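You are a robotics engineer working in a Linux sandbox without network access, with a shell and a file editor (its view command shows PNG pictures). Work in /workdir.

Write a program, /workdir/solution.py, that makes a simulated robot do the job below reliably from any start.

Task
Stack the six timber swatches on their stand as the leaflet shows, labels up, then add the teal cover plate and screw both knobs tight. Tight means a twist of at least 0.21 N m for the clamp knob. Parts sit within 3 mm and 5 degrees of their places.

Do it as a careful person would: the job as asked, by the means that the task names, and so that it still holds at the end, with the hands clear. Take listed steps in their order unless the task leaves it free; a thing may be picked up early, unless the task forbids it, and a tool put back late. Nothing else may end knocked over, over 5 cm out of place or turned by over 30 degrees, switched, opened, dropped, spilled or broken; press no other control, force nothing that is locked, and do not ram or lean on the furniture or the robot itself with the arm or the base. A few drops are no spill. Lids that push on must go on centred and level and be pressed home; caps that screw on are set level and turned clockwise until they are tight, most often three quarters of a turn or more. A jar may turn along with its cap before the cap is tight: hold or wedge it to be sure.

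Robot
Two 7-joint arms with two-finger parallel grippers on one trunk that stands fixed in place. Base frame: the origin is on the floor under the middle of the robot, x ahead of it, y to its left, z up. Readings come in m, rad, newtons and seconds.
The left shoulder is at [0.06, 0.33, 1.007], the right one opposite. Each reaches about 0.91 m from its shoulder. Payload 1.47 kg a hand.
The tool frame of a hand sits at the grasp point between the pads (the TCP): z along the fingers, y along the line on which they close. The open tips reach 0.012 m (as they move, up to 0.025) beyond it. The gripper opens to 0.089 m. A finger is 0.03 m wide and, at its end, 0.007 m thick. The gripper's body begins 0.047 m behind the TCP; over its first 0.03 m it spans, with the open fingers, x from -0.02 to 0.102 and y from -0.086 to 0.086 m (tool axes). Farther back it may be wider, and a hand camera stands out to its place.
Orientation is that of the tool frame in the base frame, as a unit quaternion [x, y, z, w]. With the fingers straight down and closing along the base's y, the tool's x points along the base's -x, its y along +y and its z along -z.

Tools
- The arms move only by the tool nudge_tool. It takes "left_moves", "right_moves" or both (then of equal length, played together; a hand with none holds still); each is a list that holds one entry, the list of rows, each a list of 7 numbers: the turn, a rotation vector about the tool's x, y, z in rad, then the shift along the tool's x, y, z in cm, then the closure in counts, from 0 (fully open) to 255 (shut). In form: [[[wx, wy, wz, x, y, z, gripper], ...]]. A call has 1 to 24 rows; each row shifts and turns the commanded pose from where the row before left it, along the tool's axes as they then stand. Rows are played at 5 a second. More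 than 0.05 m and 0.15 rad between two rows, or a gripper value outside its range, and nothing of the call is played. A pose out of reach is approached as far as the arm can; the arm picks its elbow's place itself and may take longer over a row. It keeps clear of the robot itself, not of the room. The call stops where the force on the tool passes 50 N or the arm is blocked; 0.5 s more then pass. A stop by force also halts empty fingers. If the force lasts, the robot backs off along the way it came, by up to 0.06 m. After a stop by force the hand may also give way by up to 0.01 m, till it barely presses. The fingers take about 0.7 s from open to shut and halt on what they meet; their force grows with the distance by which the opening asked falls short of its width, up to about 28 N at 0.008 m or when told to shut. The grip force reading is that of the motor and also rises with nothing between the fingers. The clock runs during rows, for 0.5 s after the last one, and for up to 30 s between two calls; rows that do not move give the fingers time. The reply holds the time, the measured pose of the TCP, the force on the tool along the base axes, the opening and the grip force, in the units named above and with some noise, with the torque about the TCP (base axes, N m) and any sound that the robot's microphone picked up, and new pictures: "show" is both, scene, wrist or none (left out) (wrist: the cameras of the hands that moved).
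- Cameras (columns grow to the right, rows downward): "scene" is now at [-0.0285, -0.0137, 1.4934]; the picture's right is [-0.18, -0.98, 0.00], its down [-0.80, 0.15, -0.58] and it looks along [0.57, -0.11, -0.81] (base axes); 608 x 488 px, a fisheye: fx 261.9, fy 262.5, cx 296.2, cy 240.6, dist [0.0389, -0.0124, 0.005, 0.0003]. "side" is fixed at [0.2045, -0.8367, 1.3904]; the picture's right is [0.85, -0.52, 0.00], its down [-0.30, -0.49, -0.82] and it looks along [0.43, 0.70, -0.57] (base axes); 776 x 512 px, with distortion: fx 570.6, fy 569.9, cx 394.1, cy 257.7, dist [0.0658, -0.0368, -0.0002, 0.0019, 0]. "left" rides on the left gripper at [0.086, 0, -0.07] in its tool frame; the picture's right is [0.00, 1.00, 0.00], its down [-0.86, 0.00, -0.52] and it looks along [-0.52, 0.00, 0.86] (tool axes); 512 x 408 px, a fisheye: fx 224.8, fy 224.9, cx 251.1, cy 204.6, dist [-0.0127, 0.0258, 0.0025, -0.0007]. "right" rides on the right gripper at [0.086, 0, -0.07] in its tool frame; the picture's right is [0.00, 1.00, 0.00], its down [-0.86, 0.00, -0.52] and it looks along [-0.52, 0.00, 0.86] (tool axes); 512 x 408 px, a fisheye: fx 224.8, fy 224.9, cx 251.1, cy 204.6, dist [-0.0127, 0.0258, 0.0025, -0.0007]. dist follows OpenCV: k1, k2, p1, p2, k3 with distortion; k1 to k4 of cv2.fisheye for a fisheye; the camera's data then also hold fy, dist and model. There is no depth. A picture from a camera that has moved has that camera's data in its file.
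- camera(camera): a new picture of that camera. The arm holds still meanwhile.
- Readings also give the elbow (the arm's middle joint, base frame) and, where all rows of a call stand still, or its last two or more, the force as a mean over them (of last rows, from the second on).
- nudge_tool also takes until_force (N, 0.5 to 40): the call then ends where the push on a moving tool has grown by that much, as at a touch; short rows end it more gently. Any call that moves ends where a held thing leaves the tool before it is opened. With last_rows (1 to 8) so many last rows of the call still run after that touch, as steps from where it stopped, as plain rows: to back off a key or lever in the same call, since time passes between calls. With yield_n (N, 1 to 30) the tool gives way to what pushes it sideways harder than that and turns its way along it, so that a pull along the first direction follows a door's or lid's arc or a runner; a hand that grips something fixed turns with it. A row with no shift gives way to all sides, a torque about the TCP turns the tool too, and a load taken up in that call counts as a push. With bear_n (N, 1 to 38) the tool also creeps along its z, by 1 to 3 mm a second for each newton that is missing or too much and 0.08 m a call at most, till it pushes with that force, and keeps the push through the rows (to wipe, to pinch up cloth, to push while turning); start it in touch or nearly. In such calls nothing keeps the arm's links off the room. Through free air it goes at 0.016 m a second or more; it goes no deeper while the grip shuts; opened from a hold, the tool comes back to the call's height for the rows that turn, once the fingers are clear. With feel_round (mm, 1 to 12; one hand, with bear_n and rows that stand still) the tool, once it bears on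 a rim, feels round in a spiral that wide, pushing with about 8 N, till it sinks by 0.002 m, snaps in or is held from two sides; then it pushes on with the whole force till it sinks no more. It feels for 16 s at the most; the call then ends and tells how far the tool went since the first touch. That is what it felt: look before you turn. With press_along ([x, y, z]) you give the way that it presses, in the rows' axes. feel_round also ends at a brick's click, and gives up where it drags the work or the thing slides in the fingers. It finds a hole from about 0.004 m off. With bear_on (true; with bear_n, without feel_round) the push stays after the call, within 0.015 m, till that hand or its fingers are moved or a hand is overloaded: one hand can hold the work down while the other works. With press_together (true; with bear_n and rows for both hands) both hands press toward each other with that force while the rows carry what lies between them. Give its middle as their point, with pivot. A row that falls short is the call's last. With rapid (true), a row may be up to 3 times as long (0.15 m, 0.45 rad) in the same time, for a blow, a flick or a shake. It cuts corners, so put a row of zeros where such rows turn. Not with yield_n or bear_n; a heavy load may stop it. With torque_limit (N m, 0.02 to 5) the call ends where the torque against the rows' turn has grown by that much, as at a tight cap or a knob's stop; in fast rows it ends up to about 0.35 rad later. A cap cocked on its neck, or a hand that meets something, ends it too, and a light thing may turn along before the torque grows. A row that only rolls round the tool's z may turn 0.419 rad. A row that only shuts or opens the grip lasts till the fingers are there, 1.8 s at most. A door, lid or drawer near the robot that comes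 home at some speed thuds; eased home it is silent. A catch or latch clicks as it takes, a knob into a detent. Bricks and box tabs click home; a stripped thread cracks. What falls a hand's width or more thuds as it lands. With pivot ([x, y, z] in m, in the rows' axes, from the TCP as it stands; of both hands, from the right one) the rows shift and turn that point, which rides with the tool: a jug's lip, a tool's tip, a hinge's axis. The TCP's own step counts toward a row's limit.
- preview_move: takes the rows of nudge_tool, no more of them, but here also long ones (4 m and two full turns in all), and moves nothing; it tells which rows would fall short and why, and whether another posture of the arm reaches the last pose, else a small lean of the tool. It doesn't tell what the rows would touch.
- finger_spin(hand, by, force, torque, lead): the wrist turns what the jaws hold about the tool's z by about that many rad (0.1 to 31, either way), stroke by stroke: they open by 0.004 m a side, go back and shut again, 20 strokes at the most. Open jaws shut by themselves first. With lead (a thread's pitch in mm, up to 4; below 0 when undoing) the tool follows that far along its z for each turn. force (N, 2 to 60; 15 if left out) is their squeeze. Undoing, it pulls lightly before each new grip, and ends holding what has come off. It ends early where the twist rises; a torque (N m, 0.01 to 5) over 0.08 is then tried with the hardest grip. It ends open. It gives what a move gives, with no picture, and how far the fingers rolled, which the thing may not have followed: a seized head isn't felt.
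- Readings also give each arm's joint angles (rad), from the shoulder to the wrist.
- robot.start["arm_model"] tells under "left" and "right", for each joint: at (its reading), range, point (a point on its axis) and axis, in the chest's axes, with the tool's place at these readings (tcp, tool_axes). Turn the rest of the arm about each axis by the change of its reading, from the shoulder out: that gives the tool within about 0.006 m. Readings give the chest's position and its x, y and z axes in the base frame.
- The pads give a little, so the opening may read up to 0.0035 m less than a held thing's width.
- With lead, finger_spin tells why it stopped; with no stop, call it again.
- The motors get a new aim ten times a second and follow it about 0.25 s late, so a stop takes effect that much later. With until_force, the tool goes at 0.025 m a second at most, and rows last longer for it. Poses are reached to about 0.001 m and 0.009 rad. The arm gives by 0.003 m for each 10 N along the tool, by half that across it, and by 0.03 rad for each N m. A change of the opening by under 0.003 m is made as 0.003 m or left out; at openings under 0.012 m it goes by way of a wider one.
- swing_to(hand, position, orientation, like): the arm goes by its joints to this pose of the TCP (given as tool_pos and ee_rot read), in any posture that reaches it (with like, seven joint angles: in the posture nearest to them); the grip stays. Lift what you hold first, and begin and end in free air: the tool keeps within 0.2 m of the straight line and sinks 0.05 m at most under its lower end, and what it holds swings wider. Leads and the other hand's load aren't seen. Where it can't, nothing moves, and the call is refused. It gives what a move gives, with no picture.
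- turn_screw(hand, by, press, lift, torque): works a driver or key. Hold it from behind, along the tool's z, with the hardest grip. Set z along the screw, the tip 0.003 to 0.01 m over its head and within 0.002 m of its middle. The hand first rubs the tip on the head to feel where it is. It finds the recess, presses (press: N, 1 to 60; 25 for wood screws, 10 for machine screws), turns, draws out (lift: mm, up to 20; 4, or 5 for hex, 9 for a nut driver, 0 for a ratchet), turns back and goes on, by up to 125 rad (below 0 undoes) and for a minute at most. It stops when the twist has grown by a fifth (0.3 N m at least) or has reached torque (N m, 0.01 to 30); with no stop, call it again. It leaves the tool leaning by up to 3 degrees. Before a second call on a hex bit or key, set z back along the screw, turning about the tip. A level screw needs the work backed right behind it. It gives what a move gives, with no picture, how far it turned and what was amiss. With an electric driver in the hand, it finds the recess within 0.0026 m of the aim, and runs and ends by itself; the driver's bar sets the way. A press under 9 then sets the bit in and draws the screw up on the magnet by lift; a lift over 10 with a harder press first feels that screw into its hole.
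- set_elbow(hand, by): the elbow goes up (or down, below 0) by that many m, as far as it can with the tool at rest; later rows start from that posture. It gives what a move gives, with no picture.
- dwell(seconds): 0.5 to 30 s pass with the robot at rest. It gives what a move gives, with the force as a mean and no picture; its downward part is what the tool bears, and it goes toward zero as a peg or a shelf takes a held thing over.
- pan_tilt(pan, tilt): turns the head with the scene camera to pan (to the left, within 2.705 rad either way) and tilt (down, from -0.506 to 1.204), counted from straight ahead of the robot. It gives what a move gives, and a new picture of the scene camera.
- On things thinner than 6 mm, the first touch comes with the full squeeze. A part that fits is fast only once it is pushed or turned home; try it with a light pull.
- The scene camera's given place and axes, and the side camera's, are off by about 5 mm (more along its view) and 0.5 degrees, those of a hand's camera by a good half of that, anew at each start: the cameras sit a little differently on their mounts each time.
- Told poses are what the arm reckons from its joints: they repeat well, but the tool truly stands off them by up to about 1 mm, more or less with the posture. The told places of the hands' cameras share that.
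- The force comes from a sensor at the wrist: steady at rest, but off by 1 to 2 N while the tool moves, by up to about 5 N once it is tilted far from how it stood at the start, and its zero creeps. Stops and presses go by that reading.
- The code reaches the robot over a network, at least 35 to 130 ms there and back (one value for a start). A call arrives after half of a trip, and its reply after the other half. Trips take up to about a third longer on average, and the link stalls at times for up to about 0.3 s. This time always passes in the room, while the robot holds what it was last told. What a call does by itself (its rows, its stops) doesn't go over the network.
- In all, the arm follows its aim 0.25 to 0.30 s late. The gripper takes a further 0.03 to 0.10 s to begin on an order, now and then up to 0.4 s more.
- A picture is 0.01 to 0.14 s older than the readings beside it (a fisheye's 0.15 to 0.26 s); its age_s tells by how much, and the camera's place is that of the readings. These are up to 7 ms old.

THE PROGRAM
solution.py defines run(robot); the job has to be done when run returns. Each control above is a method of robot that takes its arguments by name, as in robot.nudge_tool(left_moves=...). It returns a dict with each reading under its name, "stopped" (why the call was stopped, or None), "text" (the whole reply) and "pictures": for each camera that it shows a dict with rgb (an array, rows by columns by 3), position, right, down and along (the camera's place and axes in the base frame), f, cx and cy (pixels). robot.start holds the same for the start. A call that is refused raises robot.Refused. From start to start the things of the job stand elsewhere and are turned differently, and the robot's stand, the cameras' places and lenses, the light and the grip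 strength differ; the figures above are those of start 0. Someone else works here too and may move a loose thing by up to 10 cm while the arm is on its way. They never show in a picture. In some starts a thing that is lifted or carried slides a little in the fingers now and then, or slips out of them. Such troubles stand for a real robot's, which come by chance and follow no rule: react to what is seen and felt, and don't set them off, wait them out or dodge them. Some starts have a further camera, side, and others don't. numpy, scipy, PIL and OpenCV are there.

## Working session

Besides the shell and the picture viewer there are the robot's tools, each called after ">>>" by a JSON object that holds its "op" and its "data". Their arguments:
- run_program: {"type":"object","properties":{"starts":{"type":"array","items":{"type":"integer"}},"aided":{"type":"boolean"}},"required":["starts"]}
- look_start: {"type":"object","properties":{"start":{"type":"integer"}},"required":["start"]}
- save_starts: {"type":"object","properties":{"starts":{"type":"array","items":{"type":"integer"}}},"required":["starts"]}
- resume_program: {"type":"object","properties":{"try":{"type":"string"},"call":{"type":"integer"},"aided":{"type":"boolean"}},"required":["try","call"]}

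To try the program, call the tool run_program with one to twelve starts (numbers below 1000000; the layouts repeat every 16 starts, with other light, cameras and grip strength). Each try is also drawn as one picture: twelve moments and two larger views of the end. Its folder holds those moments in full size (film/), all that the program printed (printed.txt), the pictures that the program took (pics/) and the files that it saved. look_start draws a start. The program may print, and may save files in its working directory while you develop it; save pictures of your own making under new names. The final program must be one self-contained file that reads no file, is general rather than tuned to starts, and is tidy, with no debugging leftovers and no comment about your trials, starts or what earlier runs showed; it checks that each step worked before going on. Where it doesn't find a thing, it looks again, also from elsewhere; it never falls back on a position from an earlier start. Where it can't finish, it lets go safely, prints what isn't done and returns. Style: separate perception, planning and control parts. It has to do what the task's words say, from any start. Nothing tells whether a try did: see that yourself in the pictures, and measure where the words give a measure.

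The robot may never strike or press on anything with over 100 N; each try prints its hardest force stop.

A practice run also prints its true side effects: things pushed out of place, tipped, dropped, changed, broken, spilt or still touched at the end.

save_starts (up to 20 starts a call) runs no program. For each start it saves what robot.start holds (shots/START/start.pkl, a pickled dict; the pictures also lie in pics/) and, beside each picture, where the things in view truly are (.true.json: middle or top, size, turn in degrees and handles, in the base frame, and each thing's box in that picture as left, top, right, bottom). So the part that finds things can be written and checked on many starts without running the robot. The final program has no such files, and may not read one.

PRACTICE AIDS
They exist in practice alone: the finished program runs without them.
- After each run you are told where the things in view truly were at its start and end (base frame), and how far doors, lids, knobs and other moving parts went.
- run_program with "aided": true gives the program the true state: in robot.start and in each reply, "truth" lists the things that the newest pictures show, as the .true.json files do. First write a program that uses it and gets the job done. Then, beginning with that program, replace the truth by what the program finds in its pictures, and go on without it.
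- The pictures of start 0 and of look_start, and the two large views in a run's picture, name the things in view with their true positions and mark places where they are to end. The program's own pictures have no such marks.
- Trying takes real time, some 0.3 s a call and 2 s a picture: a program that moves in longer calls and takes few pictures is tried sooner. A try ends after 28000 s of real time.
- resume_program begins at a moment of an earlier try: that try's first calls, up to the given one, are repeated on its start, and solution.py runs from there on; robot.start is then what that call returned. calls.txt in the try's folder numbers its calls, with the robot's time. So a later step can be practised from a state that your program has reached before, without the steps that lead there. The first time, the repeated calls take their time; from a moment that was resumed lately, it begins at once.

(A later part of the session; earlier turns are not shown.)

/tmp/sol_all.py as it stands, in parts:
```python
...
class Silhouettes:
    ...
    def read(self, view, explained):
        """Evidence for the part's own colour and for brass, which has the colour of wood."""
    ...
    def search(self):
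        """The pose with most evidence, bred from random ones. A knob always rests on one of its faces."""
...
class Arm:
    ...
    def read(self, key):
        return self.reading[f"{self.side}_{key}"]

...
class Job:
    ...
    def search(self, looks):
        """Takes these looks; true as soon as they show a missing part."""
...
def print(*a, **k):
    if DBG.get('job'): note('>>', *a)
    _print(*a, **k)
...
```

>>> {"op": "run_program", "data": {"starts": [204,205,206,207,210,214], "aided": true}}

```text
start 204: the program ran to its end; ended at 1239 s after 525 calls; force stops 0; side effects: none; picture: runs/022_start204/film.png
truly, at the start (base frame, m): swatch stand middle [0.756, -0.101, 0.793], turned -79.0 degrees; ipe swatch middle [0.667, -0.406, 0.746], turned 4.0 degrees; teak swatch middle [0.66, 0.102, 0.746], turned 0.0 degrees; cedar swatch middle [0.745, -0.524, 0.746], turned -28.0 degrees; oak swatch middle [0.723, 0.287, 0.746], turned -18.0 degrees; larch swatch middle [0.687, 0.186, 0.746], turned 9.0 degrees; pine swatch middle [0.731, -0.311, 0.746], turned 21.0 degrees; cover plate middle [0.602, -0.018, 0.744], turned -99.0 degrees; clamp knob middle [0.65, -0.148, 0.748], turned -87.0 degrees; clamp knob middle [0.618, -0.209, 0.748], turned -103.0 degrees
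truly, at the end (base frame, m): swatch stand middle [0.722, -0.084, 0.793], turned -76.0 degrees; ipe swatch middle [0.722, -0.081, 0.759], turned -76.0 degrees; teak swatch middle [0.719, -0.072, 0.771], turned -77.0 degrees; cedar swatch middle [0.717, -0.063, 0.783], turned -76.0 degrees; oak swatch middle [0.715, -0.052, 0.795], turned -76.0 degrees; larch swatch middle [0.712, -0.043, 0.807], turned -76.0 degrees; pine swatch middle [0.71, -0.033, 0.819], turned -76.0 degrees; cover plate middle [0.707, -0.023, 0.829], turned -76.0 degrees; clamp knob middle [0.714, -0.051, 0.841], turned 121.0 degrees; clamp knob middle [0.701, 0.004, 0.841], turned 86.0 degrees
The first knob took a twist of 0.28 N m.
The second knob took a twist of 0.28 N m.
The stack is built and both knobs are tight.

start 205: the program ran to its end; ended at 1183 s after 508 calls; force stops 0; side effects: none; picture: runs/022_start205/film.png
truly, at the start (base frame, m): swatch stand middle [0.768, -0.136, 0.793], turned -80.0 degrees; ipe swatch middle [0.712, -0.381, 0.746], turned -2.0 degrees; teak swatch middle [0.662, 0.095, 0.746], turned -7.0 degrees; cedar swatch middle [0.664, -0.513, 0.746], turned -3.0 degrees; oak swatch middle [0.678, 0.274, 0.746], turned 12.0 degrees; larch swatch middle [0.732, 0.18, 0.746], turned 4.0 degrees; pine swatch middle [0.733, -0.31, 0.746], turned 1.0 degrees; cover plate middle [0.621, -0.049, 0.744], turned -82.0 degrees; clamp knob middle [0.603, -0.139, 0.748], turned -68.0 degrees; clamp knob middle [0.606, -0.232, 0.748], turned -56.0 degrees
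truly, at the end (base frame, m): swatch stand middle [0.736, -0.119, 0.793], turned -77.0 degrees; ipe swatch middle [0.735, -0.117, 0.759], turned -77.0 degrees; teak swatch middle [0.733, -0.108, 0.771], turned -77.0 degrees; cedar swatch middle [0.731, -0.098, 0.783], turned -77.0 degrees; oak swatch middle [0.729, -0.088, 0.795], turned -77.0 degrees; larch swatch middle [0.726, -0.078, 0.807], turned -77.0 degrees; pine swatch middle [0.724, -0.069, 0.819], turned -77.0 degrees; cover plate middle [0.722, -0.059, 0.828], turned -77.0 degrees; clamp knob middle [0.716, -0.031, 0.841], turned 7.0 degrees; clamp knob middle [0.728, -0.086, 0.841], turned -176.0 degrees
The first knob took a twist of 0.29 N m.
The second knob took a twist of 0.28 N m.
The stack is built and both knobs are tight.

start 206: the program ran to its end; ended at 1315 s after 636 calls; force stops 0; side effects: none; picture: runs/022_start206/film.png
truly, at the start (base frame, m): swatch stand middle [0.787, -0.105, 0.793], turned -89.0 degrees; ipe swatch middle [0.666, -0.404, 0.746], turned 5.0 degrees; teak swatch middle [0.664, 0.081, 0.746], turned 0.0 degrees; cedar swatch middle [0.747, -0.496, 0.746], turned 3.0 degrees; oak swatch middle [0.677, 0.288, 0.746], turned 25.0 degrees; larch swatch middle [0.625, 0.159, 0.746], turned -7.0 degrees; pine swatch middle [0.614, -0.304, 0.746], turned -15.0 degrees; cover plate middle [0.589, -0.027, 0.744], turned -104.0 degrees; clamp knob middle [0.604, -0.146, 0.748], turned -110.0 degrees; clamp knob middle [0.572, -0.223, 0.748], turned -67.0 degrees
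truly, at the end (base frame, m): swatch stand middle [0.77, -0.11, 0.793], turned -89.0 degrees; ipe swatch middle [0.77, -0.109, 0.759], turned -89.0 degrees; teak swatch middle [0.77, -0.098, 0.771], turned -90.0 degrees; cedar swatch middle [0.77, -0.089, 0.783], turned -89.0 degrees; oak swatch middle [0.77, -0.078, 0.795], turned -89.0 degrees; larch swatch middle [0.769, -0.068, 0.807], turned -89.0 degrees; pine swatch middle [0.77, -0.058, 0.819], turned -89.0 degrees; cover plate middle [0.769, -0.048, 0.829], turned 91.0 degrees; clamp knob middle [0.769, -0.02, 0.841], turned -104.0 degrees; clamp knob middle [0.769, -0.076, 0.841], turned 159.0 degrees
Setback: the ipe slipped out of the fingers.
Setback: the teak slipped out of the fingers.
Setback: the cover slipped out of the fingers.
Setback: the fingers missed the first knob.
The first knob took a twist of 0.29 N m.
The second knob took a twist of 0.29 N m.
The stack is built and both knobs are tight.

start 207: the program ran to its end; ended at 1471 s after 722 calls; force stops 0; side effects: none; picture: runs/022_start207/film.png
truly, at the start (base frame, m): swatch stand middle [0.761, -0.128, 0.793], turned -96.0 degrees; ipe swatch middle [0.666, -0.398, 0.746], turned -7.0 degrees; teak swatch middle [0.68, 0.085, 0.746], turned -6.0 degrees; cedar swatch middle [0.747, -0.53, 0.746], turned 0.0 degrees; oak swatch middle [0.708, 0.289, 0.746], turned -3.0 degrees; larch swatch middle [0.653, 0.163, 0.746], turned 0.0 degrees; pine swatch middle [0.711, -0.298, 0.746], turned -1.0 degrees; cover plate middle [0.572, -0.108, 0.744], turned -88.0 degrees; clamp knob middle [0.642, -0.13, 0.748], turned -62.0 degrees; clamp knob middle [0.648, -0.215, 0.748], turned -78.0 degrees
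truly, at the end (base frame, m): swatch stand middle [0.759, -0.122, 0.793], turned -95.0 degrees; ipe swatch middle [0.759, -0.121, 0.759], turned -95.0 degrees; teak swatch middle [0.76, -0.11, 0.771], turned -95.0 degrees; cedar swatch middle [0.761, -0.101, 0.783], turned -95.0 degrees; oak swatch middle [0.762, -0.091, 0.795], turned -95.0 degrees; larch swatch middle [0.763, -0.08, 0.807], turned -95.0 degrees; pine swatch middle [0.763, -0.071, 0.819], turned -95.0 degrees; cover plate middle [0.764, -0.061, 0.829], turned -95.0 degrees; clamp knob middle [0.767, -0.032, 0.841], turned -166.0 degrees; clamp knob middle [0.762, -0.088, 0.841], turned 128.0 degrees
Setback: the oak does not go onto the studs.
The first knob took a twist of 0.29 N m.
The second knob took a twist of 0.35 N m.
The stack is built and both knobs are tight.

start 210: the program ran to its end; ended at 1221 s after 561 calls; force stops 0; side effects: none; picture: runs/022_start210/film.png
truly, at the start (base frame, m): swatch stand middle [0.776, -0.113, 0.793], turned -75.0 degrees; ipe swatch middle [0.753, -0.405, 0.746], turned -2.0 degrees; teak swatch middle [0.666, 0.093, 0.746], turned 5.0 degrees; cedar swatch middle [0.649, -0.518, 0.746], turned 6.0 degrees; oak swatch middle [0.752, 0.295, 0.746], turned -26.0 degrees; larch swatch middle [0.741, 0.183, 0.746], turned 7.0 degrees; pine swatch middle [0.678, -0.313, 0.746], turned 7.0 degrees; cover plate middle [0.581, -0.054, 0.744], turned -91.0 degrees; clamp knob middle [0.647, -0.153, 0.748], turned -78.0 degrees; clamp knob middle [0.61, -0.235, 0.748], turned -92.0 degrees
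truly, at the end (base frame, m): swatch stand middle [0.727, -0.096, 0.793], turned -71.0 degrees; ipe swatch middle [0.726, -0.095, 0.759], turned -72.0 degrees; teak swatch middle [0.723, -0.084, 0.771], turned -71.0 degrees; cedar swatch middle [0.719, -0.076, 0.783], turned -72.0 degrees; oak swatch middle [0.717, -0.066, 0.795], turned -72.0 degrees; larch swatch middle [0.713, -0.057, 0.807], turned -72.0 degrees; pine swatch middle [0.711, -0.047, 0.819], turned -72.0 degrees; cover plate middle [0.708, -0.038, 0.829], turned -72.0 degrees; clamp knob middle [0.716, -0.064, 0.841], turned 159.0 degrees; clamp knob middle [0.698, -0.011, 0.841], turned 134.0 degrees
Setback: the teak slipped out of the fingers.
Setback: the cedar slipped out of the fingers.
Setback: the fingers missed the cedar.
Setback: the oak slipped out of the fingers.
Setback: the larch slipped out of the fingers.
The first knob took a twist of 0.29 N m.
The second knob took a twist of 0.31 N m.
The stack is built and both knobs are tight.

start 214: the program ran to its end; ended at 1213 s after 523 calls; force stops 0; side effects: none; picture: runs/022_start214/film.png
truly, at the start (base frame, m): swatch stand middle [0.765, -0.106, 0.793], turned -81.0 degrees; ipe swatch middle [0.712, -0.395, 0.746], turned 5.0 degrees; teak swatch middle [0.652, 0.094, 0.746], turned 2.0 degrees; cedar swatch middle [0.747, -0.519, 0.746], turned 12.0 degrees; oak swatch middle [0.728, 0.28, 0.746], turned 12.0 degrees; larch swatch middle [0.654, 0.183, 0.746], turned -3.0 degrees; pine swatch middle [0.661, -0.302, 0.746], turned 9.0 degrees; cover plate middle [0.62, -0.013, 0.744], turned -82.0 degrees; clamp knob middle [0.604, -0.161, 0.748], turned -102.0 degrees; clamp knob middle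 [0.651, -0.228, 0.748], turned -97.0 degrees
truly, at the end (base frame, m): swatch stand middle [0.733, -0.119, 0.793], turned -81.0 degrees; ipe swatch middle [0.732, -0.117, 0.759], turned -81.0 degrees; teak swatch middle [0.73, -0.107, 0.771], turned -81.0 degrees; cedar swatch middle [0.729, -0.098, 0.783], turned -80.0 degrees; oak swatch middle [0.728, -0.088, 0.795], turned -80.0 degrees; larch swatch middle [0.726, -0.078, 0.807], turned -80.0 degrees; pine swatch middle [0.724, -0.068, 0.819], turned -80.0 degrees; cover plate middle [0.723, -0.058, 0.829], turned 99.0 degrees; clamp knob middle [0.718, -0.03, 0.841], turned 31.0 degrees; clamp knob middle [0.727, -0.085, 0.841], turned 157.0 degrees
Setback: the fingers missed the cover.
The first knob took a twist of 0.28 N m.
The second knob took a twist of 0.29 N m.
The stack is built and both knobs are tight.
```

```bash
cd /workdir/dev; P='BLOCKED|>>|oak|confirm stand|staging|seat\?' W=190 ./L 022_start207 | head -120
```

```text
[19 44] found oak [0.7102 0.2904 0.752 ] T(2.2 1.4 0.2)
[60 113] confirm stand d(0.5 1.5 0.6|-0 0 -1) holeE:20/0.90 labelE:20/1.00 mark:28/0.93 side:90/1.00 stud:28/0.93 T(-0.5 0.1 0.3)
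[71 133] confirm stand d(0.1 0.2 0.1|1 -0 -0) holeE:20/0.90 labelE:20/1.00 mark:28/1.00 side:90/1.00 stud:28/0.90 T(0.1 0.1 0.5)
[80 146] confirm stand d(0.6 1.3 -0.2|0 0 -3) holeE:20/0.90 labelE:20/1.00 mark:28/1.00 side:100/1.00 stud:28/0.93 T(-0.3 0.1 0.2)
[82 151] confirm stand d(0.6 -0.3 -0.2|0 -1 -2) holeE:20/0.90 labelE:20/1.00 mark:28/0.70 side:100/1.00 stud:56/0.77 T(-0.5 -0.6 0.1)
[97 173] staging d(0.3 -0.3 0.1|0 1 1) holeE:3/1.00 labelE:16/1.00 side:50/0.97 stud:28/0.93
[110 197] seat? ipe d(0.6 -0.4 1.2|0 -1 -0) hole:32/0.59 holeE:10/1.00 mark:11/1.00 side:88/0.85
[110 197] confirm stand d(0.1 0.4 0.0|-0 0 -1) holeE:8/1.00 labelE:20/1.00 mark:28/0.58 side:100/1.00 stud:52/0.69 T(-0.1 -0.6 0.1)
[144 250] seat? ipe d(0.2 0.3 -1.5|-3 1 -3) hole:16/0.81 mark:11/1.00 side:75/0.91
[148 259] BLOCKED teak 79.8905 (0, 0)
[155 268] BLOCKED teak 79.0963 [0.0008 0.    ]
[162 278] BLOCKED teak 83.3403 [-0.0008  0.    ]
[175 298] seat? teak d(-0.3 0.4 -0.3|0 2 -1) hole:32/0.53 holeE:10/1.00 mark:11/1.00 side:80/0.99
[175 298] confirm stand d(-0.1 -0.2 0.3|0 0 1) holeE:7/1.00 labelE:20/1.00 mark:6/0.50 side:100/1.00 stud:44/0.91 T(-0.6 -0.5 0.1)
[209 348] seat? teak d(-0.1 1.0 -0.6|-1 0 1) hole:16/0.75 mark:11/1.00 side:65/0.97
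[220 366] seat? cedar d(0.3 0.3 -0.1|-0 0 -3) hole:32/0.67 holeE:10/0.90 mark:11/1.00 side:72/1.00
[220 366] confirm stand d(-0.0 0.0 -0.0|-0 0 0) holeE:6/1.00 labelE:20/1.00 mark:6/0.50 side:100/1.00 stud:36/0.97 T(-0.4 -0.5 0.1)
[220 366] move oak left lean 0.0 x 0.0 to [0.62   0.075  0.7515] 12.3171 tilt 0.0 hand 0.0
[224 376] confirm oak d(-0.1 0.1 0.3|-0 -0 -1) hole:32/1.00 holeE:10/1.00 mark:11/1.00 side:64/0.97 T(-0.7 -0.1 0.3)
[226 378] still oak d(-0.1 -0.1 -0.0|0 0 -0) 1.00 1.00
[231 386] gripped oak 0.05 [-0.1, -0.3, 0.5] d(0.6 0.3 0.3|2 -2 1)
[232 388] held oak d(-0.1 0.0 -0.2|-0 1 -0) 0.98 0.98 hole:32/0.97 holeE:10/1.00 mark:11/1.00 side:35/0.97
[236 393] held oak d(0.2 0.0 0.0|0 1 0) 0.97 0.96 hole:32/0.97 holeE:10/1.00 mark:11/0.91 side:25/1.00
[245 410] confirm oak d(1.3 0.9 -0.8|-0 0 -0) hole:32/1.00 holeE:10/1.00 mark:11/1.00 side:64/1.00 T(0.3 0.8 0.3)
[247 412] still oak d(-0.4 -1.4 1.6|-0 0 -1) 1.00 1.00
[251 419] gripped oak 0.05 [-0.8, -0.3, 1.8] d(0.5 -0.0 -0.2|0 0 -0)
[252 420] held oak d(0.3 0.0 1.8|-0 -0 0) 1.00 1.00 hole:32/1.00 holeE:10/1.00 mark:11/1.00 side:35/1.00
[257 430] held oak d(-0.1 -0.0 -0.6|-0 -3 0) 0.93 0.96 hole:32/0.94 holeE:10/1.00 mark:11/1.00 side:35/0.89
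[257 430] seat? cedar d(0.3 0.6 -0.7|-1 0 -0) hole:32/0.84 holeE:5/0.90 mark:11/1.00 side:64/0.98
[259 432] held oak d(0.3 0.0 0.4|-0 -1 -0) 0.98 0.96 hole:32/0.94 holeE:10/1.00 mark:11/1.00 side:35/1.00
[261 437] BLOCKED oak 80.2911 (0, 0)
[263 439] held oak d(0.0 0.0 0.0|-0 2 -0) 0.92 0.94 hole:32/1.00 holeE:10/0.70 mark:11/1.00 side:35/0.87
[266 443] BLOCKED oak 80.0937 [0.0008 0.    ]
[268 445] held oak d(-0.0 -0.0 -0.2|-0 2 -0) 0.97 0.96 hole:32/0.94 holeE:10/1.00 mark:11/1.00 side:35/0.97
[273 453] BLOCKED oak 81.8318 [-0.0008  0.    ]
[275 455] held oak d(0.1 0.0 0.1|-0 1 -0) 0.95 0.98 hole:32/0.97 holeE:10/1.00 mark:11/1.00 side:35/0.91
[280 462] BLOCKED oak 80.1167 [0.0004 0.0007]
[282 464] held oak d(-0.1 -0.0 -0.3|-0 0 0) 0.93 0.94 hole:32/1.00 holeE:10/0.70 mark:11/1.00 side:35/0.90
[287 471] BLOCKED oak 83.3709 [-0.0004 -0.0007]
[289 473] held oak d(0.2 -0.0 0.2|0 -1 0) 0.98 1.00 hole:32/1.00 holeE:10/1.00 mark:11/1.00 side:35/0.94
[294 480] BLOCKED oak 86.8948 [-0.0004  0.0007]
[296 482] held oak d(-0.2 -0.0 -0.1|0 -0 0) 0.94 0.96 hole:32/0.94 holeE:10/1.00 mark:11/1.00 side:35/0.91
[301 490] BLOCKED oak 89.3704 [ 0.0004 -0.0007]
[303 492] held oak d(0.0 0.0 0.2|-0 1 0) 0.99 1.00 hole:32/1.00 holeE:10/1.00 mark:11/1.00 side:35/0.97
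[306 497] BLOCKED oak 80.3496 [0.0013 0.0007]
[308 499] held oak d(-0.0 0.0 0.0|0 0 -0) 0.92 0.94 hole:32/1.00 holeE:10/0.70 mark:11/1.00 side:35/0.89
[310 503] BLOCKED oak 80.4314 [0.     0.0015]
[312 504] held oak d(-0.2 0.0 -0.2|-0 -0 -0) 0.93 0.92 hole:32/0.97 holeE:10/0.70 mark:11/1.00 side:35/0.94
[317 512] BLOCKED oak 84.919 [-0.0013  0.0008]
[319 514] held oak d(0.0 -0.0 0.1|-0 1 0) 0.97 0.98 hole:32/0.97 holeE:10/1.00 mark:11/1.00 side:36/0.94
[324 521] BLOCKED oak 90.3288 [-0.0013 -0.0007]
[326 523] held oak d(0.3 -0.0 0.1|0 -1 0) 0.94 0.96 hole:32/0.94 holeE:10/1.00 mark:11/1.00 side:35/0.91
[329 527] BLOCKED oak 93.1731 [-0.     -0.0015]
[331 529] held oak d(-0.0 0.0 -0.2|0 1 0) 0.99 0.98 hole:32/0.97 holeE:10/1.00 mark:11/1.00 side:35/1.00
[333 532] BLOCKED oak 91.6076 [ 0.0013 -0.0007]
[334 533] >> Setback: the oak does not go onto the studs.
[336 535] held oak d(-0.5 0.0 0.2|-0 -0 0) 0.98 0.96 hole:32/0.94 holeE:10/1.00 mark:11/1.00 side:36/1.00
[340 543] held oak d(0.0 -0.0 -0.1|-0 5 0) 0.97 0.96 hole:32/1.00 holeE:10/1.00 mark:11/0.82 side:35/0.97
[348 555] confirm stand d(0.1 -0.1 -0.1|-0 0 0) holeE:6/1.00 labelE:20/1.00 mark:6/0.59 side:100/1.00 stud:36/0.89 T(-0.5 -0.7 0.1)
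[351 560] confirm oak d(0.2 -0.7 0.3|-0 0 -1) hole:32/1.00 holeE:10/1.00 mark:11/1.00 side:64/1.00 T(-0.6 -0.3 -0.2)
[353 562] still oak d(0.1 -0.2 0.4|-0 -0 -0) 0.98 1.00
[356 567] gripped oak 0.05 [-0.2, 0.0, -1.2] d(0.0 0.2 -0.6|-1 -2 -4)
[357 568] held oak d(0.0 0.0 0.2|-0 -1 -0) 0.97 0.94 hole:32/1.00 holeE:10/0.90 mark:11/0.82 side:35/1.00
[362 575] held oak d(0.4 0.0 0.3|-0 -8 -0) 0.96 1.00 hole:32/1.00 holeE:10/1.00 mark:11/1.00 side:35/0.90
[362 575] seat? cedar d(0.4 0.3 -0.2|-1 -0 -1) hole:32/0.81 holeE:5/0.80 mark:11/1.00 side:65/0.97
[364 577] held oak d(0.2 0.0 -0.3|-0 3 -0) 1.00 1.00 hole:32/1.00 holeE:10/1.00 mark:11/1.00 side:35/1.00
[370 590] lowered oak 0.2648 [-1.5, -0.4, 2.3]
[375 596] seat? oak d(-0.4 -0.2 -0.9|0 -1 -1) hole:32/0.81 holeE:10/0.90 mark:11/1.00 side:64/1.00
[375 596] confirm stand d(0.1 -0.3 -0.1|0 0 0) holeE:5/1.00 labelE:20/1.00 mark:5/0.64 side:100/1.00 stud:28/1.00 T(-0.8 -0.8 0.1)
[414 657] seat? oak d(-0.3 0.4 -0.3|-1 1 2) hole:32/0.78 holeE:6/0.83 mark:11/1.00 side:58/0.97
[420 669] BLOCKED larch 80.4311 (0, 0)
[425 676] BLOCKED larch 80.4111 [0.0008 0.    ]
[432 685] BLOCKED larch 83.5394 [-0.0008  0.    ]
[445 703] seat? larch d(-1.0 0.5 -0.3|0 -1 1) hole:32/0.88 holeE:10/1.00 mark:11/1.00 side:56/0.98
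[445 703] confirm stand d(0.0 -0.2 0.1|0 0 0) holeE:4/1.00 labelE:20/0.95 mark:5/0.40 side:100/1.00 stud:20/0.95 T(-0.8 -0.8 0.1)
[460 725] seat? larch d(-0.6 1.1 0.3|-1 -0 2) hole:32/0.81 holeE:8/0.75 mark:11/1.00 side:53/0.98
[464 734] BLOCKED pine 80.2466 (0, 0)
[470 742] BLOCKED pine 80.2013 [0.0008 0.    ]
[477 752] BLOCKED pine 80.7285 [-0.0008  0.    ]
[490 769] seat? pine d(-0.4 0.1 -0.7|-0 -2 -0) hole:32/0.87 holeE:10/0.80 mark:11/1.00 side:48/1.00
[490 769] confirm stand d(-0.1 -0.0 -0.2|0 0 1) holeE:3/1.00 labelE:20/1.00 mark:4/0.46 side:100/1.00 stud:12/1.00 T(-0.7 -0.6 0.2)
[503 786] seat? pine d(-0.1 0.4 -0.1|-0 -0 2) hole:32/0.84 holeE:9/0.78 mark:11/1.00 side:46/1.00
[516 805] seat? cover d(-0.6 -0.6 -0.7|-0 -2 -5) hole:32/0.72 holeE:10/0.90 labelE:10/1.00 side:40/1.00
[516 805] confirm stand d(-0.1 -0.3 0.2|-0 0 -0) holeE:1/1.00 labelE:20/1.00 mark:4/0.65 side:100/1.00 stud:8/0.75 T(-0.9 -0.7 0.1)
[530 825] seat? cover d(0.3 0.1 -0.4|-2 2 -3) hole:32/0.75 holeE:10/1.00 side:40/1.00
[537 835] BLOCKED first knob 93.6876 (0, 0)
[600 1104] >> The first knob took a twist of 0.29 N m.
[618 1130] seat? cover d(-0.9 -0.6 -0.9|-0 -1 4) hole:16/0.69 labelE:10/1.00 side:30/1.00
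[625 1141] BLOCKED second knob 92.3083 (0, 0)
[684 1407] >> The second knob took a twist of 0.35 N m.
[689 1416] confirm stand d(-0.3 0.0 -0.3|0 0 4) holeE:2/1.00 labelE:20/1.00 mark:2/1.00 side:100/1.00 T(0.2 -0.4 0.4)
[700 1433] confirm stand d(-0.4 0.0 -0.1|-0 0 -2) holeE:2/1.00 labelE:20/1.00 mark:2/1.00 side:100/1.00 T(-0.1 -0.2 -0.1)
[711 1452] confirm stand d(-0.4 -0.3 0.3|-0 -0 -2) holeE:2/1.00 labelE:20/1.00 mark:2/1.00 side:100/1.00 T(-0.1 -0.1 0.2)
[720 1466] confirm stand d(-5.4 -2.0 -0.1|-0 -0 12) holeE:2/1.00 labelE:20/1.00 mark:2/1.00 side:100/1.00 T(0.0 -0.4 0.0)
[722 1471] >> The stack is built and both knobs are tight.
```

```bash
cd /workdir/dev; tail -32 ../runs/022_start210/log.txt | cut -c1-230
```

```text
[515 1079]     r [ 0.686  -0.0707  0.863 ] d(-0.7 -0.0 0.1|1 4 -0) F [0.6, -0.5, 0.4] [0.09, 0.1, 0.0] g 0.0448  q [0.3, 0.8, 0.1, 1.1, -0.1, 1.2, -0.1] 
[516 1080]     r [ 0.686  -0.0707  0.863 ] d(0.6 -0.3 -0.5|1 4 -0) F [0.5, -0.6, 0.3] [0.08, 0.09, 0.01] g 0.0448  q [0.3, 0.8, 0.1, 1.1, -0.1, 1.2, -0.1] 
[517 1109] spin None 6.283 [ 0.6866 -0.0709  0.8624] 3.1353
[518 1110]     r [ 0.686  -0.0707  0.8617] d(0.3 -0.2 0.4|4 -1 0) F [0.6, -0.4, 0.3] [0.07, 0.11, 0.0] g 0.0448  q [0.3, 0.9, 0.1, 1.1, -0.1, 1.2, -0.1] 
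[519 1139] spin None 6.283 [ 0.6872 -0.071   0.8611] 3.1326
[520 1140]     r [ 0.686  -0.0707  0.8608] d(-0.0 -0.2 0.3|3 5 0) F [0.3, -0.5, 0.2] [0.08, 0.06, 0.0] g 0.0448  q [0.3, 0.8, 0.1, 1.1, -0.1, 1.2, -0.1] 
[521 1153] spin the twist at the wrist rose to the torque asked for 0.297 [ 0.6862 -0.0708  0.8605] 3.1396
[522 1155]     r [ 0.6862 -0.0708  0.8847] d(-0.3 0.3 -0.1|0 0 0) F [0.5, -0.5, 0.1] [0.09, 0.08, 0.01] g 0.0416  q [0.3, 0.8, 0.1, 1.1, -0.1, 1.3, 0.3] 
[523 1157]     r [ 0.6869 -0.0711  0.8847] d(0.4 0.1 -0.3|3 -2 -2) F [0.2, -0.3, 0.2] [0.07, 0.05, 0.0] g 0.0416  q [0.5, 0.8, -0.1, 1.1, 0.1, 1.2, 1.4] 
[524 1158] knob second knob d(-0.8 -0.4 -0.2|-0 -1 -342) hole:16/1.00 side:30/0.93
[525 1163]     r [ 0.6862 -0.0707  0.8847] d(-1.3 0.4 -0.0|3 0 -6) F [0.3, -0.1, 0.2] [0.0, 0.07, 0.0] g 0.0416  q [0.2, 0.9, 0.4, 1.0, -0.3, 1.3, -1.3] 
[526 1165]     r [ 0.6862 -0.0707  0.8608] d(-1.3 1.0 0.0|3 0 -5) F [0.2, -0.2, 0.3] [0.04, 0.04, 0.0] g 0.0416 {'until_force': 4} q [0.2, 0.9, 0.3, 1.1, -0.3, 1.2, -1.3] 
[527 1166]     r [ 0.6862 -0.0707  0.8608] d(-1.0 0.8 0.0|3 0 -5) F [0.3, -0.1, 0.4] [0.03, 0.06, 0.0] g 0.0416  q [0.2, 0.9, 0.3, 1.1, -0.3, 1.2, -1.3] 
[528 1168]     r [ 0.6862 -0.0707  0.8608] d(0.4 0.0 -0.2|3 0 -5) F [0.4, -0.3, 0.3] [0.05, 0.07, 0.0] g 0.0416  q [0.2, 0.9, 0.3, 1.1, -0.3, 1.2, -1.3] 
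[546 1189] twists 0.0 [0.18, 0.08, 0.14, 0.27, 0.12, 0.27, 0.33, 0.19, 0.19, 0.28, 0.27, 0.3, 0.38] 0.0291 0.0296 [0.3, -0.6, 0.6]
[547 1190] >> The second knob took a twist of 0.31 N m.
[548 1192]     r [ 0.6862 -0.0707  0.8908] d(0.1 0.1 1.7|-0 -0 -5) F [0.3, -0.2, 0.2] [0.04, 0.07, 0.0] g 0.0429  q [0.3, 0.8, 0.2, 1.0, -0.2, 1.3, -0.5] 
[548 1192] returned d(-30.8 -64.1 0.3|-0 -1 295)
[548 1192] return to d(-21.6 -44.8 0.2|-0 -1 0) 3.1416
[549 1196]     r [ 0.7145 -0.1152  0.8849] d(0.6 0.1 -0.0|-0 -0 -5) F [0.6, -0.2, 0.3] [0.03, 0.1, -0.01] g 0.0429  q [0.4, 0.9, -0.1, 0.9, 0.1, 1.3, 1.3] 
[551 1198] confirm stand d(0.2 -0.0 0.1|-0 -0 2) holeE:1/1.00 labelE:20/1.00 mark:2/0.00 side:100/1.00 T(-0.9 -0.1 0.1)
[552 1200]     r [ 0.7146 -0.1154  0.86  ] d(0.4 -0.8 -1.2|2 -1 -4) F [0.5, -0.2, 0.3] [0.04, 0.08, 0.0] g 0.0784  q [0.4, 0.9, -0.1, 1.0, 0.1, 1.2, 1.3] 
[553 1204]     r [ 0.7146 -0.1154  0.805 ] d(0.5 -0.5 0.1|0 -0 -4) F [0.5, -0.4, 0.4] [0.06, 0.09, 0.0] g 0.0784 {'until_force': 4} q [0.4, 1.0, -0.1, 1.0, 0.1, 1.1, 1.3] 
[555 1211]     r [ 0.7353 -0.123   0.8048] d(-8.4 0.7 0.3|-4 -12 -33) F [-3.3, 7.2, 0.5] [0.08, 0.32, 0.64] g 0.052  q [0.4, 1.1, -0.2, 0.8, 0.2, 1.2, 1.5] 
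[555 1211] SHORT right joints allow a turn about the tool's z of: [1.571, -4.887] ['stopped', 'text', 'time', "right joints allow a turn about the tool's z of", 'chest position', 'chest axes', 'head pan, tilt', 'truth', 'pictures'
[556 1212]     r [ 0.7324 -0.115   0.8045] d(0.1 0.0 -0.1|-3 -0 -7) F [0.7, 0.3, -0.5] [0.01, 0.07, 0.13] g 0.0515  q [0.4, 1.1, -0.2, 0.8, 0.2, 1.2, 1.5] 
[558 1214]     r [ 0.733  -0.1158  0.8845] d(0.6 -0.1 -0.0|-0 0 -7) F [0.5, 0.0, 0.2] [0.0, 0.09, 0.0] g 0.0784  q [0.4, 1.1, -0.2, 0.6, 0.2, 1.4, 1.5] 
[560 1216] confirm stand d(-7.2 2.1 -0.1|-0 -0 58) holeE:1/1.00 labelE:20/1.00 mark:1/0.71 side:98/1.00 T(-1.0 -0.4 -0.6)
[560 1216] returned d(-28.7 -42.8 0.1|-0 -1 58)
[560 1216] returned d(-28.7 -42.8 0.1|-0 -1 58)
[561 1220]     r [ 0.42 -0.42  1.02] d(2.1 1.3 0.0|6 -2 -0) F [0.7, 0.1, 0.0] [0.0, 0.1, 0.0] g 0.0888  q [0.1, -0.4, -0.3, 2.2, -0.1, 1.3, -0.1] 
[561 1220] >> The stack is built and both knobs are tight.
```

View /workdir/runs/022_start210/film.png

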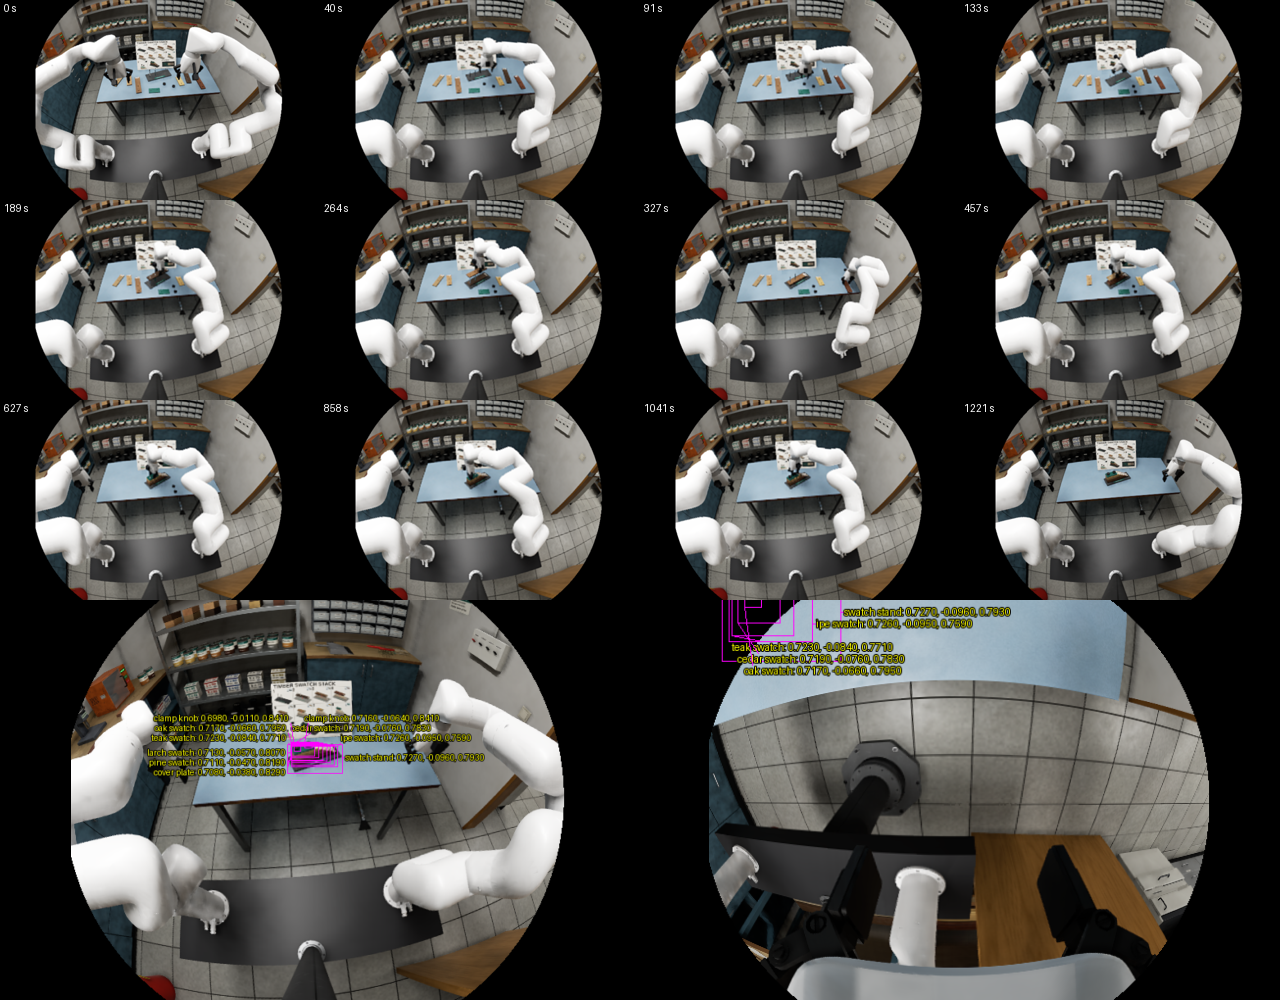

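```bash
cd /workdir/runs; python - <<'E'
import glob,re
for d in sorted(glob.glob('0[12][0-9]_start*')):
    if int(d[:3])<16: continue
    try: L=open(d+'/log.txt').read().splitlines()
    except: continue
    out=[];n={};T=[]
    for l in L:
        m=re.search(r'BLOCKED (\w+(?: knob)?) ([\d.]+)',l)
        if m and 'knob' not in m[1]: n.setdefault(m[1],[]).append(round(float(m[2])))
        m=re.search(r'confirm stand .*T\((.*)\)',l)
        if m: T.append([float(x) for x in m[1].split()])
    import numpy as np
    print(d, np.round(np.median(T,0),1) if T else '', n)
E
```

```text
016_start0  {}
016_start1  {}
016_start10  {}
016_start2  {}
016_start3  {}
016_start4  {}
016_start5  {}
016_start6  {}
016_start8  {}
016_start9  {}
017_start102 [ 0.6  0.2 -0.3] {}
017_start105 [0. 0. 0.] {}
018_start200 [ 0.5 -1.2  0.3] {'teak': [80, 80]}
018_start201 [-0.1 -0.5 -0.1] {}
018_start202 [-0.9 -0.   0.1] {'teak': [80, 82, 86, 80, 83], 'larch': [80, 81, 84], 'pine': [80, 80, 80]}
018_start203 [ 0.4 -0.8  0.2] {}
019_start202  {}
020_start202  {}
021_start200 [ 0.8 -1.8  0.2] {'ipe': [80, 85, 83], 'pine': [80, 80, 80, 80, 83], 'cover': [79]}
021_start201 [ 0.3 -0.4 -0.5] {'teak': [81, 81, 82], 'oak': [80, 85, 83], 'pine': [79, 80, 82], 'cover': [81]}
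021_start202 [-0.2 -0.4 -0.3] {'oak': [79, 83, 87]}
021_start203 [ 0.1 -1.  -0.2] {'teak': [80, 83, 88], 'cedar': [80, 81, 82, 80, 80], 'larch': [80, 80, 80, 80, 84, 80, 85, 90]}
021_start204 [ 0.2 -0.2  0.3] {'oak': [92, 93]}
021_start205 [-0.9 -1.4 -0.1] {}
022_start204 [0.8 0.4 0. ] {}
022_start205 [-1.  -1.1  0.3] {'cover': [90, 81, 83]}
022_start206 [ 0.5 -0.4 -0.5] {'cover': [80, 84]}
022_start207 [-0.4 -0.5  0.1] {'teak': [80, 79, 83], 'oak': [80, 80, 82, 80, 83, 87, 89, 80, 80, 85, 90, 93, 92], 'larch': [80, 80, 84], 'pine': [80, 80, 81]}
022_start210 [-1.1  0.1  0. ] {}
022_start214 [-0.6  0.2  0.2] {'cover': [80, 80, 79]}
```

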